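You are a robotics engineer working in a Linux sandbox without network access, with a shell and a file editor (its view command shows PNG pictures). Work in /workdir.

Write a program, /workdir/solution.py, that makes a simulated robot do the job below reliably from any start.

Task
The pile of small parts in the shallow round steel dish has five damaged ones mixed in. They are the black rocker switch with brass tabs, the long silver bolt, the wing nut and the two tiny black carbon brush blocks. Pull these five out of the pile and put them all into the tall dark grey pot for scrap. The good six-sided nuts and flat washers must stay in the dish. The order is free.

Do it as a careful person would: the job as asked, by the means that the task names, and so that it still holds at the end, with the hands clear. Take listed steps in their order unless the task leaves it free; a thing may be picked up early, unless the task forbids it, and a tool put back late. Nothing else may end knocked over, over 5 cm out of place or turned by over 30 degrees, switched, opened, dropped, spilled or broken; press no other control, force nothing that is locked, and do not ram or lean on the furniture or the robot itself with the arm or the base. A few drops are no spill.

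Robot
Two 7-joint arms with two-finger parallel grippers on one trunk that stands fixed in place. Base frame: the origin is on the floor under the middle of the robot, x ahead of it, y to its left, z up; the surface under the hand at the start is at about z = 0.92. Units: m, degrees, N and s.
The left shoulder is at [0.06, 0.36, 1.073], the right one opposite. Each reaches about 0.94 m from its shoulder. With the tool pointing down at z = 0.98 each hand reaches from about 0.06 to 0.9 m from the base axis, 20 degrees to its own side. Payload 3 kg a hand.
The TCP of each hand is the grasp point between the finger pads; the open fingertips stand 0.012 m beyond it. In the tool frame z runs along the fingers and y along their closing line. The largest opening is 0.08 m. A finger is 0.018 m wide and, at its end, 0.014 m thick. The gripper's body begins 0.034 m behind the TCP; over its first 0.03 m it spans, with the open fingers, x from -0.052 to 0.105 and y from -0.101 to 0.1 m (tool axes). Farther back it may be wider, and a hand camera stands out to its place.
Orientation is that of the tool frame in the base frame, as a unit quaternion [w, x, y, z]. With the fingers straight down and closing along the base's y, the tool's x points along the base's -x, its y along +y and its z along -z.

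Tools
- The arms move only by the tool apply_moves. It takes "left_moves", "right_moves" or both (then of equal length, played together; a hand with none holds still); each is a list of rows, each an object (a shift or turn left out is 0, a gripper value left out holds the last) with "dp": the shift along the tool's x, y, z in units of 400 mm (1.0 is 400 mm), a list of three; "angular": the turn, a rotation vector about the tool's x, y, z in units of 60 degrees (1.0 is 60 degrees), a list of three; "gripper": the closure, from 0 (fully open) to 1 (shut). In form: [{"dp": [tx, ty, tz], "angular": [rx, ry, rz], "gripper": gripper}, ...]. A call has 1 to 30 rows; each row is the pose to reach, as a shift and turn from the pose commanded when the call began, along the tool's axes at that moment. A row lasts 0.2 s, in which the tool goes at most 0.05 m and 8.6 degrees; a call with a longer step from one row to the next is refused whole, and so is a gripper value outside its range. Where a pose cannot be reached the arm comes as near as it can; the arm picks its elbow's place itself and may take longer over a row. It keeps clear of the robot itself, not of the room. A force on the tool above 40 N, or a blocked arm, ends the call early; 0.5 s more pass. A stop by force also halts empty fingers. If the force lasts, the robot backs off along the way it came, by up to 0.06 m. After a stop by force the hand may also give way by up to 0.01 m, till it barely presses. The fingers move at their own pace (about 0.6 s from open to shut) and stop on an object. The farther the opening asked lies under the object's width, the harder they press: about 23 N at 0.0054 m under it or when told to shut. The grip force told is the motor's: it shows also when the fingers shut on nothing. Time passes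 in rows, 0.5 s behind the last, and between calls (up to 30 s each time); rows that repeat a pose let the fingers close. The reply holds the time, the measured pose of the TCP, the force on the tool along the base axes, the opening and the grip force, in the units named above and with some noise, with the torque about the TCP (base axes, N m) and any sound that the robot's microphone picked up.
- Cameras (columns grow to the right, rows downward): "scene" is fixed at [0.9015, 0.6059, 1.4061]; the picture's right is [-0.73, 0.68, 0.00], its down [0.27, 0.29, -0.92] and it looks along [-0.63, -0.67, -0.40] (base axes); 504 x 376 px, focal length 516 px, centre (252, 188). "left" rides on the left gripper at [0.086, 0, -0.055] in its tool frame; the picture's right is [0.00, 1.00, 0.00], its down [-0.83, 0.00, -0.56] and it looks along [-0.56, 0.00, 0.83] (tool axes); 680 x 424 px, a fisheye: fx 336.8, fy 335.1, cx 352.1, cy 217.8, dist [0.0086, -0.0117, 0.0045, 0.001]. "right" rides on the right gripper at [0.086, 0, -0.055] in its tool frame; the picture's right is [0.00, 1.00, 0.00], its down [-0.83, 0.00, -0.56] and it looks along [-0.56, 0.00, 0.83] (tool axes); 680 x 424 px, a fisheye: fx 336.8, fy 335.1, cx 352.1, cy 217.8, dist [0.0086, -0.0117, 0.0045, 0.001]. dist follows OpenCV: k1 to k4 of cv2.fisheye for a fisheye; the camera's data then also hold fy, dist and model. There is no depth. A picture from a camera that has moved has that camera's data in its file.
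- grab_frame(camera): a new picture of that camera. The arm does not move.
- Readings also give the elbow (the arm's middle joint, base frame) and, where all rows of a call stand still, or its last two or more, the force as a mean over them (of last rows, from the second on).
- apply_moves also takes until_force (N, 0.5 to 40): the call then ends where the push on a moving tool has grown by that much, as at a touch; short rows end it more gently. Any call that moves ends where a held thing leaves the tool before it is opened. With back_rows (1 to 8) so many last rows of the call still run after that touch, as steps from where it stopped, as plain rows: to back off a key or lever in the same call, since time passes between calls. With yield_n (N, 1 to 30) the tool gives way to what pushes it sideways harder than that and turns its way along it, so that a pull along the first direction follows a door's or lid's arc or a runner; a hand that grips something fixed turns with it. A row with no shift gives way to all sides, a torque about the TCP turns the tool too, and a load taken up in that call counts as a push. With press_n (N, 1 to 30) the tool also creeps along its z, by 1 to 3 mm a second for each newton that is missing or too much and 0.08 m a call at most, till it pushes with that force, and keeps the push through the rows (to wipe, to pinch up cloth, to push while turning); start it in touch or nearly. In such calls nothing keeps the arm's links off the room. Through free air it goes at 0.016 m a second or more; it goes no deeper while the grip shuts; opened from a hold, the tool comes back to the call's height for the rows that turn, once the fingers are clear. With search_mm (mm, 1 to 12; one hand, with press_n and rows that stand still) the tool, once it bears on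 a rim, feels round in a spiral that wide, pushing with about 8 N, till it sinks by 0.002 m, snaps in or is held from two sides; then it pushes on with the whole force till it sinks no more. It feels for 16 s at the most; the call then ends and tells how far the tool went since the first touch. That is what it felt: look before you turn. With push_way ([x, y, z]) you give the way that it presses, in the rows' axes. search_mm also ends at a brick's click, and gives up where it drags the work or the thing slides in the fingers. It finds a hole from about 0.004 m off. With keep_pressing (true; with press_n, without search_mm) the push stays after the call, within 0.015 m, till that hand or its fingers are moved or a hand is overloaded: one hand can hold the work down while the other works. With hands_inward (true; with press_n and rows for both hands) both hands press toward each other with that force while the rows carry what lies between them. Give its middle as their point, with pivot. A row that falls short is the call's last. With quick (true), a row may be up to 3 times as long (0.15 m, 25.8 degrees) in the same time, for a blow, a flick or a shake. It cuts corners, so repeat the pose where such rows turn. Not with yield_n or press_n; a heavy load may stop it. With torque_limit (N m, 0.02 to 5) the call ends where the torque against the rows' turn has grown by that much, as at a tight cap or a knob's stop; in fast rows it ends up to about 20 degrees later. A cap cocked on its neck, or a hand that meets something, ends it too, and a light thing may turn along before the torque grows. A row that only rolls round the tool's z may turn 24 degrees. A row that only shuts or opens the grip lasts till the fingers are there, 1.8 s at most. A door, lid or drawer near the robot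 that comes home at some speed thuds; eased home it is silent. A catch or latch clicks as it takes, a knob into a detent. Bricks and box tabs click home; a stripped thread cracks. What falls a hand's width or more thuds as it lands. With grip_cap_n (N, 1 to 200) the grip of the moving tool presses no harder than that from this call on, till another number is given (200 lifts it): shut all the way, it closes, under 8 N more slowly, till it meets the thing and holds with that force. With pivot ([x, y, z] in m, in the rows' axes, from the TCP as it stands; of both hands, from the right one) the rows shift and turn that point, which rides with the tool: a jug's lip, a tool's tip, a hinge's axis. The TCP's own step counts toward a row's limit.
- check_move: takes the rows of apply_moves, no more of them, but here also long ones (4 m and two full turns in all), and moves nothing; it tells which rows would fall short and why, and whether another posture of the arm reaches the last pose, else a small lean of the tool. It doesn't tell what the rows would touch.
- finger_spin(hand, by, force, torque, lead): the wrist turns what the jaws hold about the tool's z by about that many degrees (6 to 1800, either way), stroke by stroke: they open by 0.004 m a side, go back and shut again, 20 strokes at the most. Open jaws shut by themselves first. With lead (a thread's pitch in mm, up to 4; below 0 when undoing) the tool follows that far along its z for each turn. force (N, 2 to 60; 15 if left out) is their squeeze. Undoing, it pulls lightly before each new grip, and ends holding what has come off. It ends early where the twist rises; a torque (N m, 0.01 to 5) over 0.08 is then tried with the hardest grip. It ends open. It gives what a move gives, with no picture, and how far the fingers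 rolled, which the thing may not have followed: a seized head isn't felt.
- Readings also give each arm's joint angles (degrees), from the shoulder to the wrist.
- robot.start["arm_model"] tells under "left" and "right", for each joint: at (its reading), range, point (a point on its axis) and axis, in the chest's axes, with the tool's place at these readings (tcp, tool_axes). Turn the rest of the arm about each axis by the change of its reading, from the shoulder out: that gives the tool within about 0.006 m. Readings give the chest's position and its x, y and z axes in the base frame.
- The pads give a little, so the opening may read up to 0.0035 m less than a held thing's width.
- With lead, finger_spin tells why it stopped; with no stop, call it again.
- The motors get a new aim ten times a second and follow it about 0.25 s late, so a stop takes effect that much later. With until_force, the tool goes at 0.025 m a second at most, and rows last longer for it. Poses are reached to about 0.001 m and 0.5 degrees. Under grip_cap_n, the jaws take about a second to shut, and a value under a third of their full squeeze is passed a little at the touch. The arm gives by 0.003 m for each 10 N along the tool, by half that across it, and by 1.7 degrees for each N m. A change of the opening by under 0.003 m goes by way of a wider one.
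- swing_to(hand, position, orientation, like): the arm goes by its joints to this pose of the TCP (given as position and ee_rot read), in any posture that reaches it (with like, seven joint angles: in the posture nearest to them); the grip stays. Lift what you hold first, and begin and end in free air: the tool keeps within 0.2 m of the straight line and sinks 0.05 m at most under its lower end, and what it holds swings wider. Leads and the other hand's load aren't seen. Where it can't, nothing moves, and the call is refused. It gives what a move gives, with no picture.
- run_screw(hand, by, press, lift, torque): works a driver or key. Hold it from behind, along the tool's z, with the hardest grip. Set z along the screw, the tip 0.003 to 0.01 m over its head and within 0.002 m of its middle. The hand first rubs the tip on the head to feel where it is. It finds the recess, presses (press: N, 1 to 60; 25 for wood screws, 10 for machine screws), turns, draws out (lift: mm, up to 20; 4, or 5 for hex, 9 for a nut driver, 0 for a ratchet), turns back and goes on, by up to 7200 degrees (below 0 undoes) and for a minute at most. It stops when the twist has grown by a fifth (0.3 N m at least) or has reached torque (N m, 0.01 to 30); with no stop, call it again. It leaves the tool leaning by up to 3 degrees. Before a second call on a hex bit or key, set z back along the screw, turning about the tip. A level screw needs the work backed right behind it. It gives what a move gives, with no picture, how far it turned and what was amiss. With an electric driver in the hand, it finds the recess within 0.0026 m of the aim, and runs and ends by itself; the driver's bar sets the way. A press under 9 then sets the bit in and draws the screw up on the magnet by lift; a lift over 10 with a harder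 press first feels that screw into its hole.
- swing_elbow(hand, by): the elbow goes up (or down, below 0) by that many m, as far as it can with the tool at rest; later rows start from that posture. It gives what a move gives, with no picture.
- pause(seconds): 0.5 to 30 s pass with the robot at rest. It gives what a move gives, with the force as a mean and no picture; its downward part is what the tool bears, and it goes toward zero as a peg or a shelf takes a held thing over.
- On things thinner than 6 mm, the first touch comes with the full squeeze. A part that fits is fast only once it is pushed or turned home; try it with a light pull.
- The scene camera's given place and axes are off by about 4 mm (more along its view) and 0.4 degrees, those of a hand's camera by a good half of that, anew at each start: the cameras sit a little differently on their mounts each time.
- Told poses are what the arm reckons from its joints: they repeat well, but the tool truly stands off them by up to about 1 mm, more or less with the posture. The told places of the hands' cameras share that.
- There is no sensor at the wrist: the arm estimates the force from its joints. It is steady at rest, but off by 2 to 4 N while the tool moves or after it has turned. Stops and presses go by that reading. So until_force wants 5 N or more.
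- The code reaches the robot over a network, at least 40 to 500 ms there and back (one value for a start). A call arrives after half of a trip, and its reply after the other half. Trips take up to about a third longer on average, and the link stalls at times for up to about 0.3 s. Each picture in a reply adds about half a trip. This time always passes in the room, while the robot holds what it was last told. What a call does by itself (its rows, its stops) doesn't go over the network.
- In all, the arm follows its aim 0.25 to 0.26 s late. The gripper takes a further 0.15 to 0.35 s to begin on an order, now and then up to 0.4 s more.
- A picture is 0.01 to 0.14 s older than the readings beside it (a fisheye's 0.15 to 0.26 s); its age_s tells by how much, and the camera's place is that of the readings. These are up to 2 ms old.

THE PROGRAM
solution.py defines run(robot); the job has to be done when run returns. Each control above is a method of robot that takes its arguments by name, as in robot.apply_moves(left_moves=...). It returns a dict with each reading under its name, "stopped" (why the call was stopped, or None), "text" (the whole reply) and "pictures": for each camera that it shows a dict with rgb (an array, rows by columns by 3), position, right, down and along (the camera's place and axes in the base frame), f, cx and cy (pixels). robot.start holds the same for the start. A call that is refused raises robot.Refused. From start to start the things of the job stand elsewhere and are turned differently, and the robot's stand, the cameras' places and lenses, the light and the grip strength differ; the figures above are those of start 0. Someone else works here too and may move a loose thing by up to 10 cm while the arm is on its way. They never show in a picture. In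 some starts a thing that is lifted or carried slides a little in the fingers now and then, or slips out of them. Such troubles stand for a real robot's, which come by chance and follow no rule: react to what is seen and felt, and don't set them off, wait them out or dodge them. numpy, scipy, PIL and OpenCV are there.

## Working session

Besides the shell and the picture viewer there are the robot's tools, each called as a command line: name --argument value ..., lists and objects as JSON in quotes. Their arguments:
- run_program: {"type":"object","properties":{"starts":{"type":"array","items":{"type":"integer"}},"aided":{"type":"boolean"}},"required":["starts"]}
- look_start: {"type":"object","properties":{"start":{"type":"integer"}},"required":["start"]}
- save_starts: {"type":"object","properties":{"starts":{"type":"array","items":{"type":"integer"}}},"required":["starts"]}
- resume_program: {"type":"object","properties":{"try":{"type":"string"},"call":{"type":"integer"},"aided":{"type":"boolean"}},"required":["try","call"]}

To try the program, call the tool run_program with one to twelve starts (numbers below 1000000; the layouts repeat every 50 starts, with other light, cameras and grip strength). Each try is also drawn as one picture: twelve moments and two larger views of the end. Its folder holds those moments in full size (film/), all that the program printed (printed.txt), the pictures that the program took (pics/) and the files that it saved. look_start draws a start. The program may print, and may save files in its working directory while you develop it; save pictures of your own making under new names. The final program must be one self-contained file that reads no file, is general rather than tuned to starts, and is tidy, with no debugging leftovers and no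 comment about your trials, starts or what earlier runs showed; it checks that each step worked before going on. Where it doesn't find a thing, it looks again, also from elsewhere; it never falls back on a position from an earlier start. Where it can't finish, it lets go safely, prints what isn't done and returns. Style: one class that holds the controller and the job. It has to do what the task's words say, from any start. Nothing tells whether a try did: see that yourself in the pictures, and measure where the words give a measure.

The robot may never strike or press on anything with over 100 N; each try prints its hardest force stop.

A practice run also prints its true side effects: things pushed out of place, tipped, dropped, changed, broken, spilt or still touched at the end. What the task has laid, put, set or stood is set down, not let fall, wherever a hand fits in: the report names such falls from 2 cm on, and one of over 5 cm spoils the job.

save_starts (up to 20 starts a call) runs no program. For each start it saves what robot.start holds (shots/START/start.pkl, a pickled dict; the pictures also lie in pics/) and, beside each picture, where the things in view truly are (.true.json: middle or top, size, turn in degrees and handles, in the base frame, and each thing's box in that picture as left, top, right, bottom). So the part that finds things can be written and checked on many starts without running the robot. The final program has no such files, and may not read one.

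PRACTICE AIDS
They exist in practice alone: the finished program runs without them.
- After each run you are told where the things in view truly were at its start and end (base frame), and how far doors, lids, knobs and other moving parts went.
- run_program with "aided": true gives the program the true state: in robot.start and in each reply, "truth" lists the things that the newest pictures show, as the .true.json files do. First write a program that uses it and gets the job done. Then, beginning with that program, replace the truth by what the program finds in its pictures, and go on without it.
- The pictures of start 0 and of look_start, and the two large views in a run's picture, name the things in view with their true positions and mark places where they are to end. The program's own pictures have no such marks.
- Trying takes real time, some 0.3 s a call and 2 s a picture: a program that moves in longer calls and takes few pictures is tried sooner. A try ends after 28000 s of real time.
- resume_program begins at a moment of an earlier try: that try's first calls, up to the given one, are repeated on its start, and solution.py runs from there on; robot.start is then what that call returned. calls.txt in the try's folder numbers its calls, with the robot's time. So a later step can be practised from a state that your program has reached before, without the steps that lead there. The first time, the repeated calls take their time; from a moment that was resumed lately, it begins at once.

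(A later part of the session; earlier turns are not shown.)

View /workdir/v/t19.png

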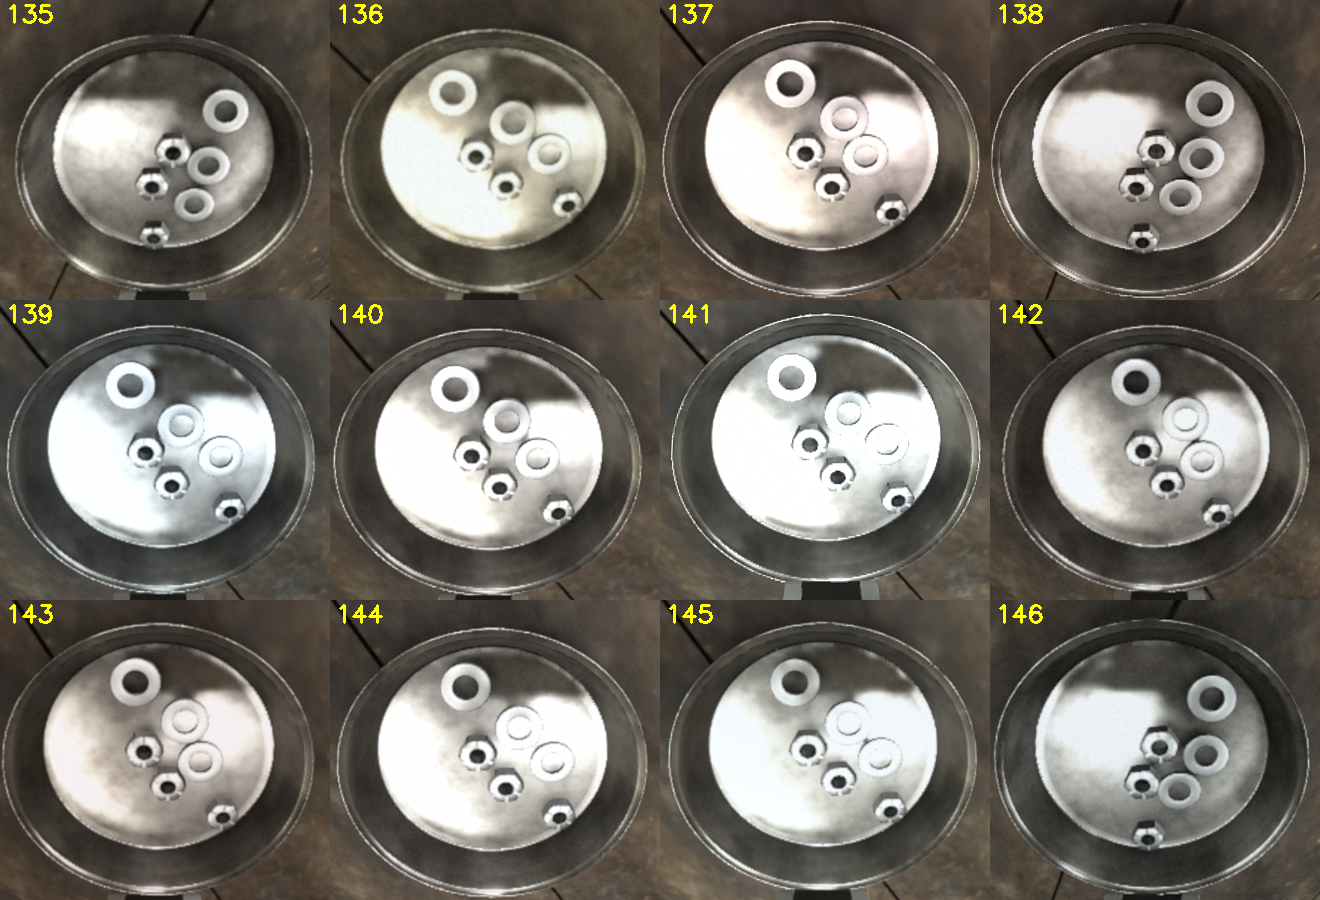

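View /workdir/v/t20.png

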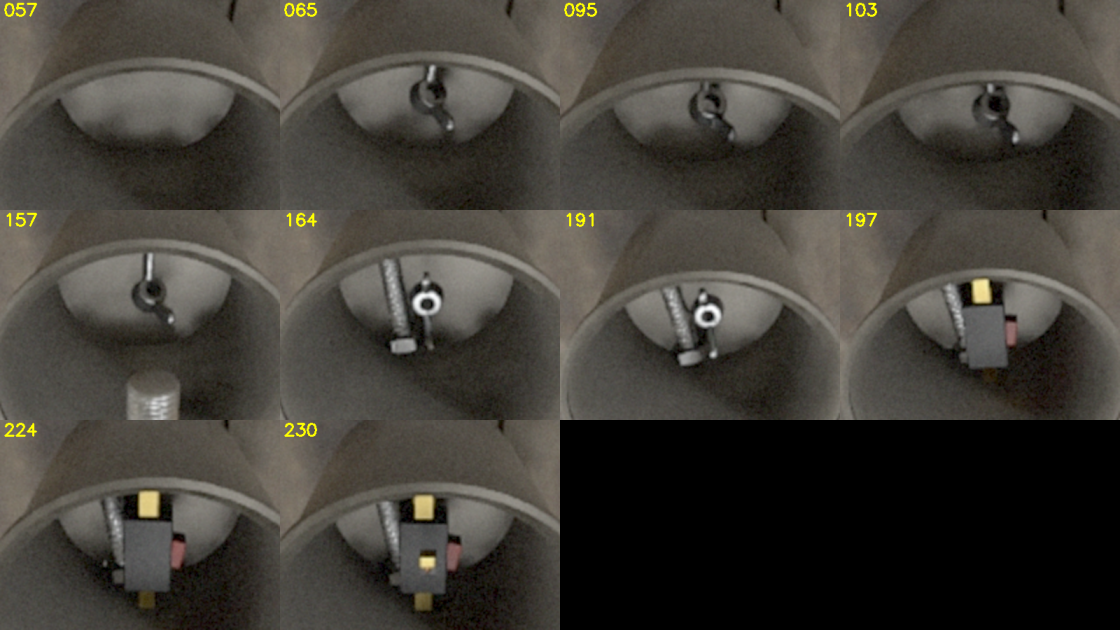

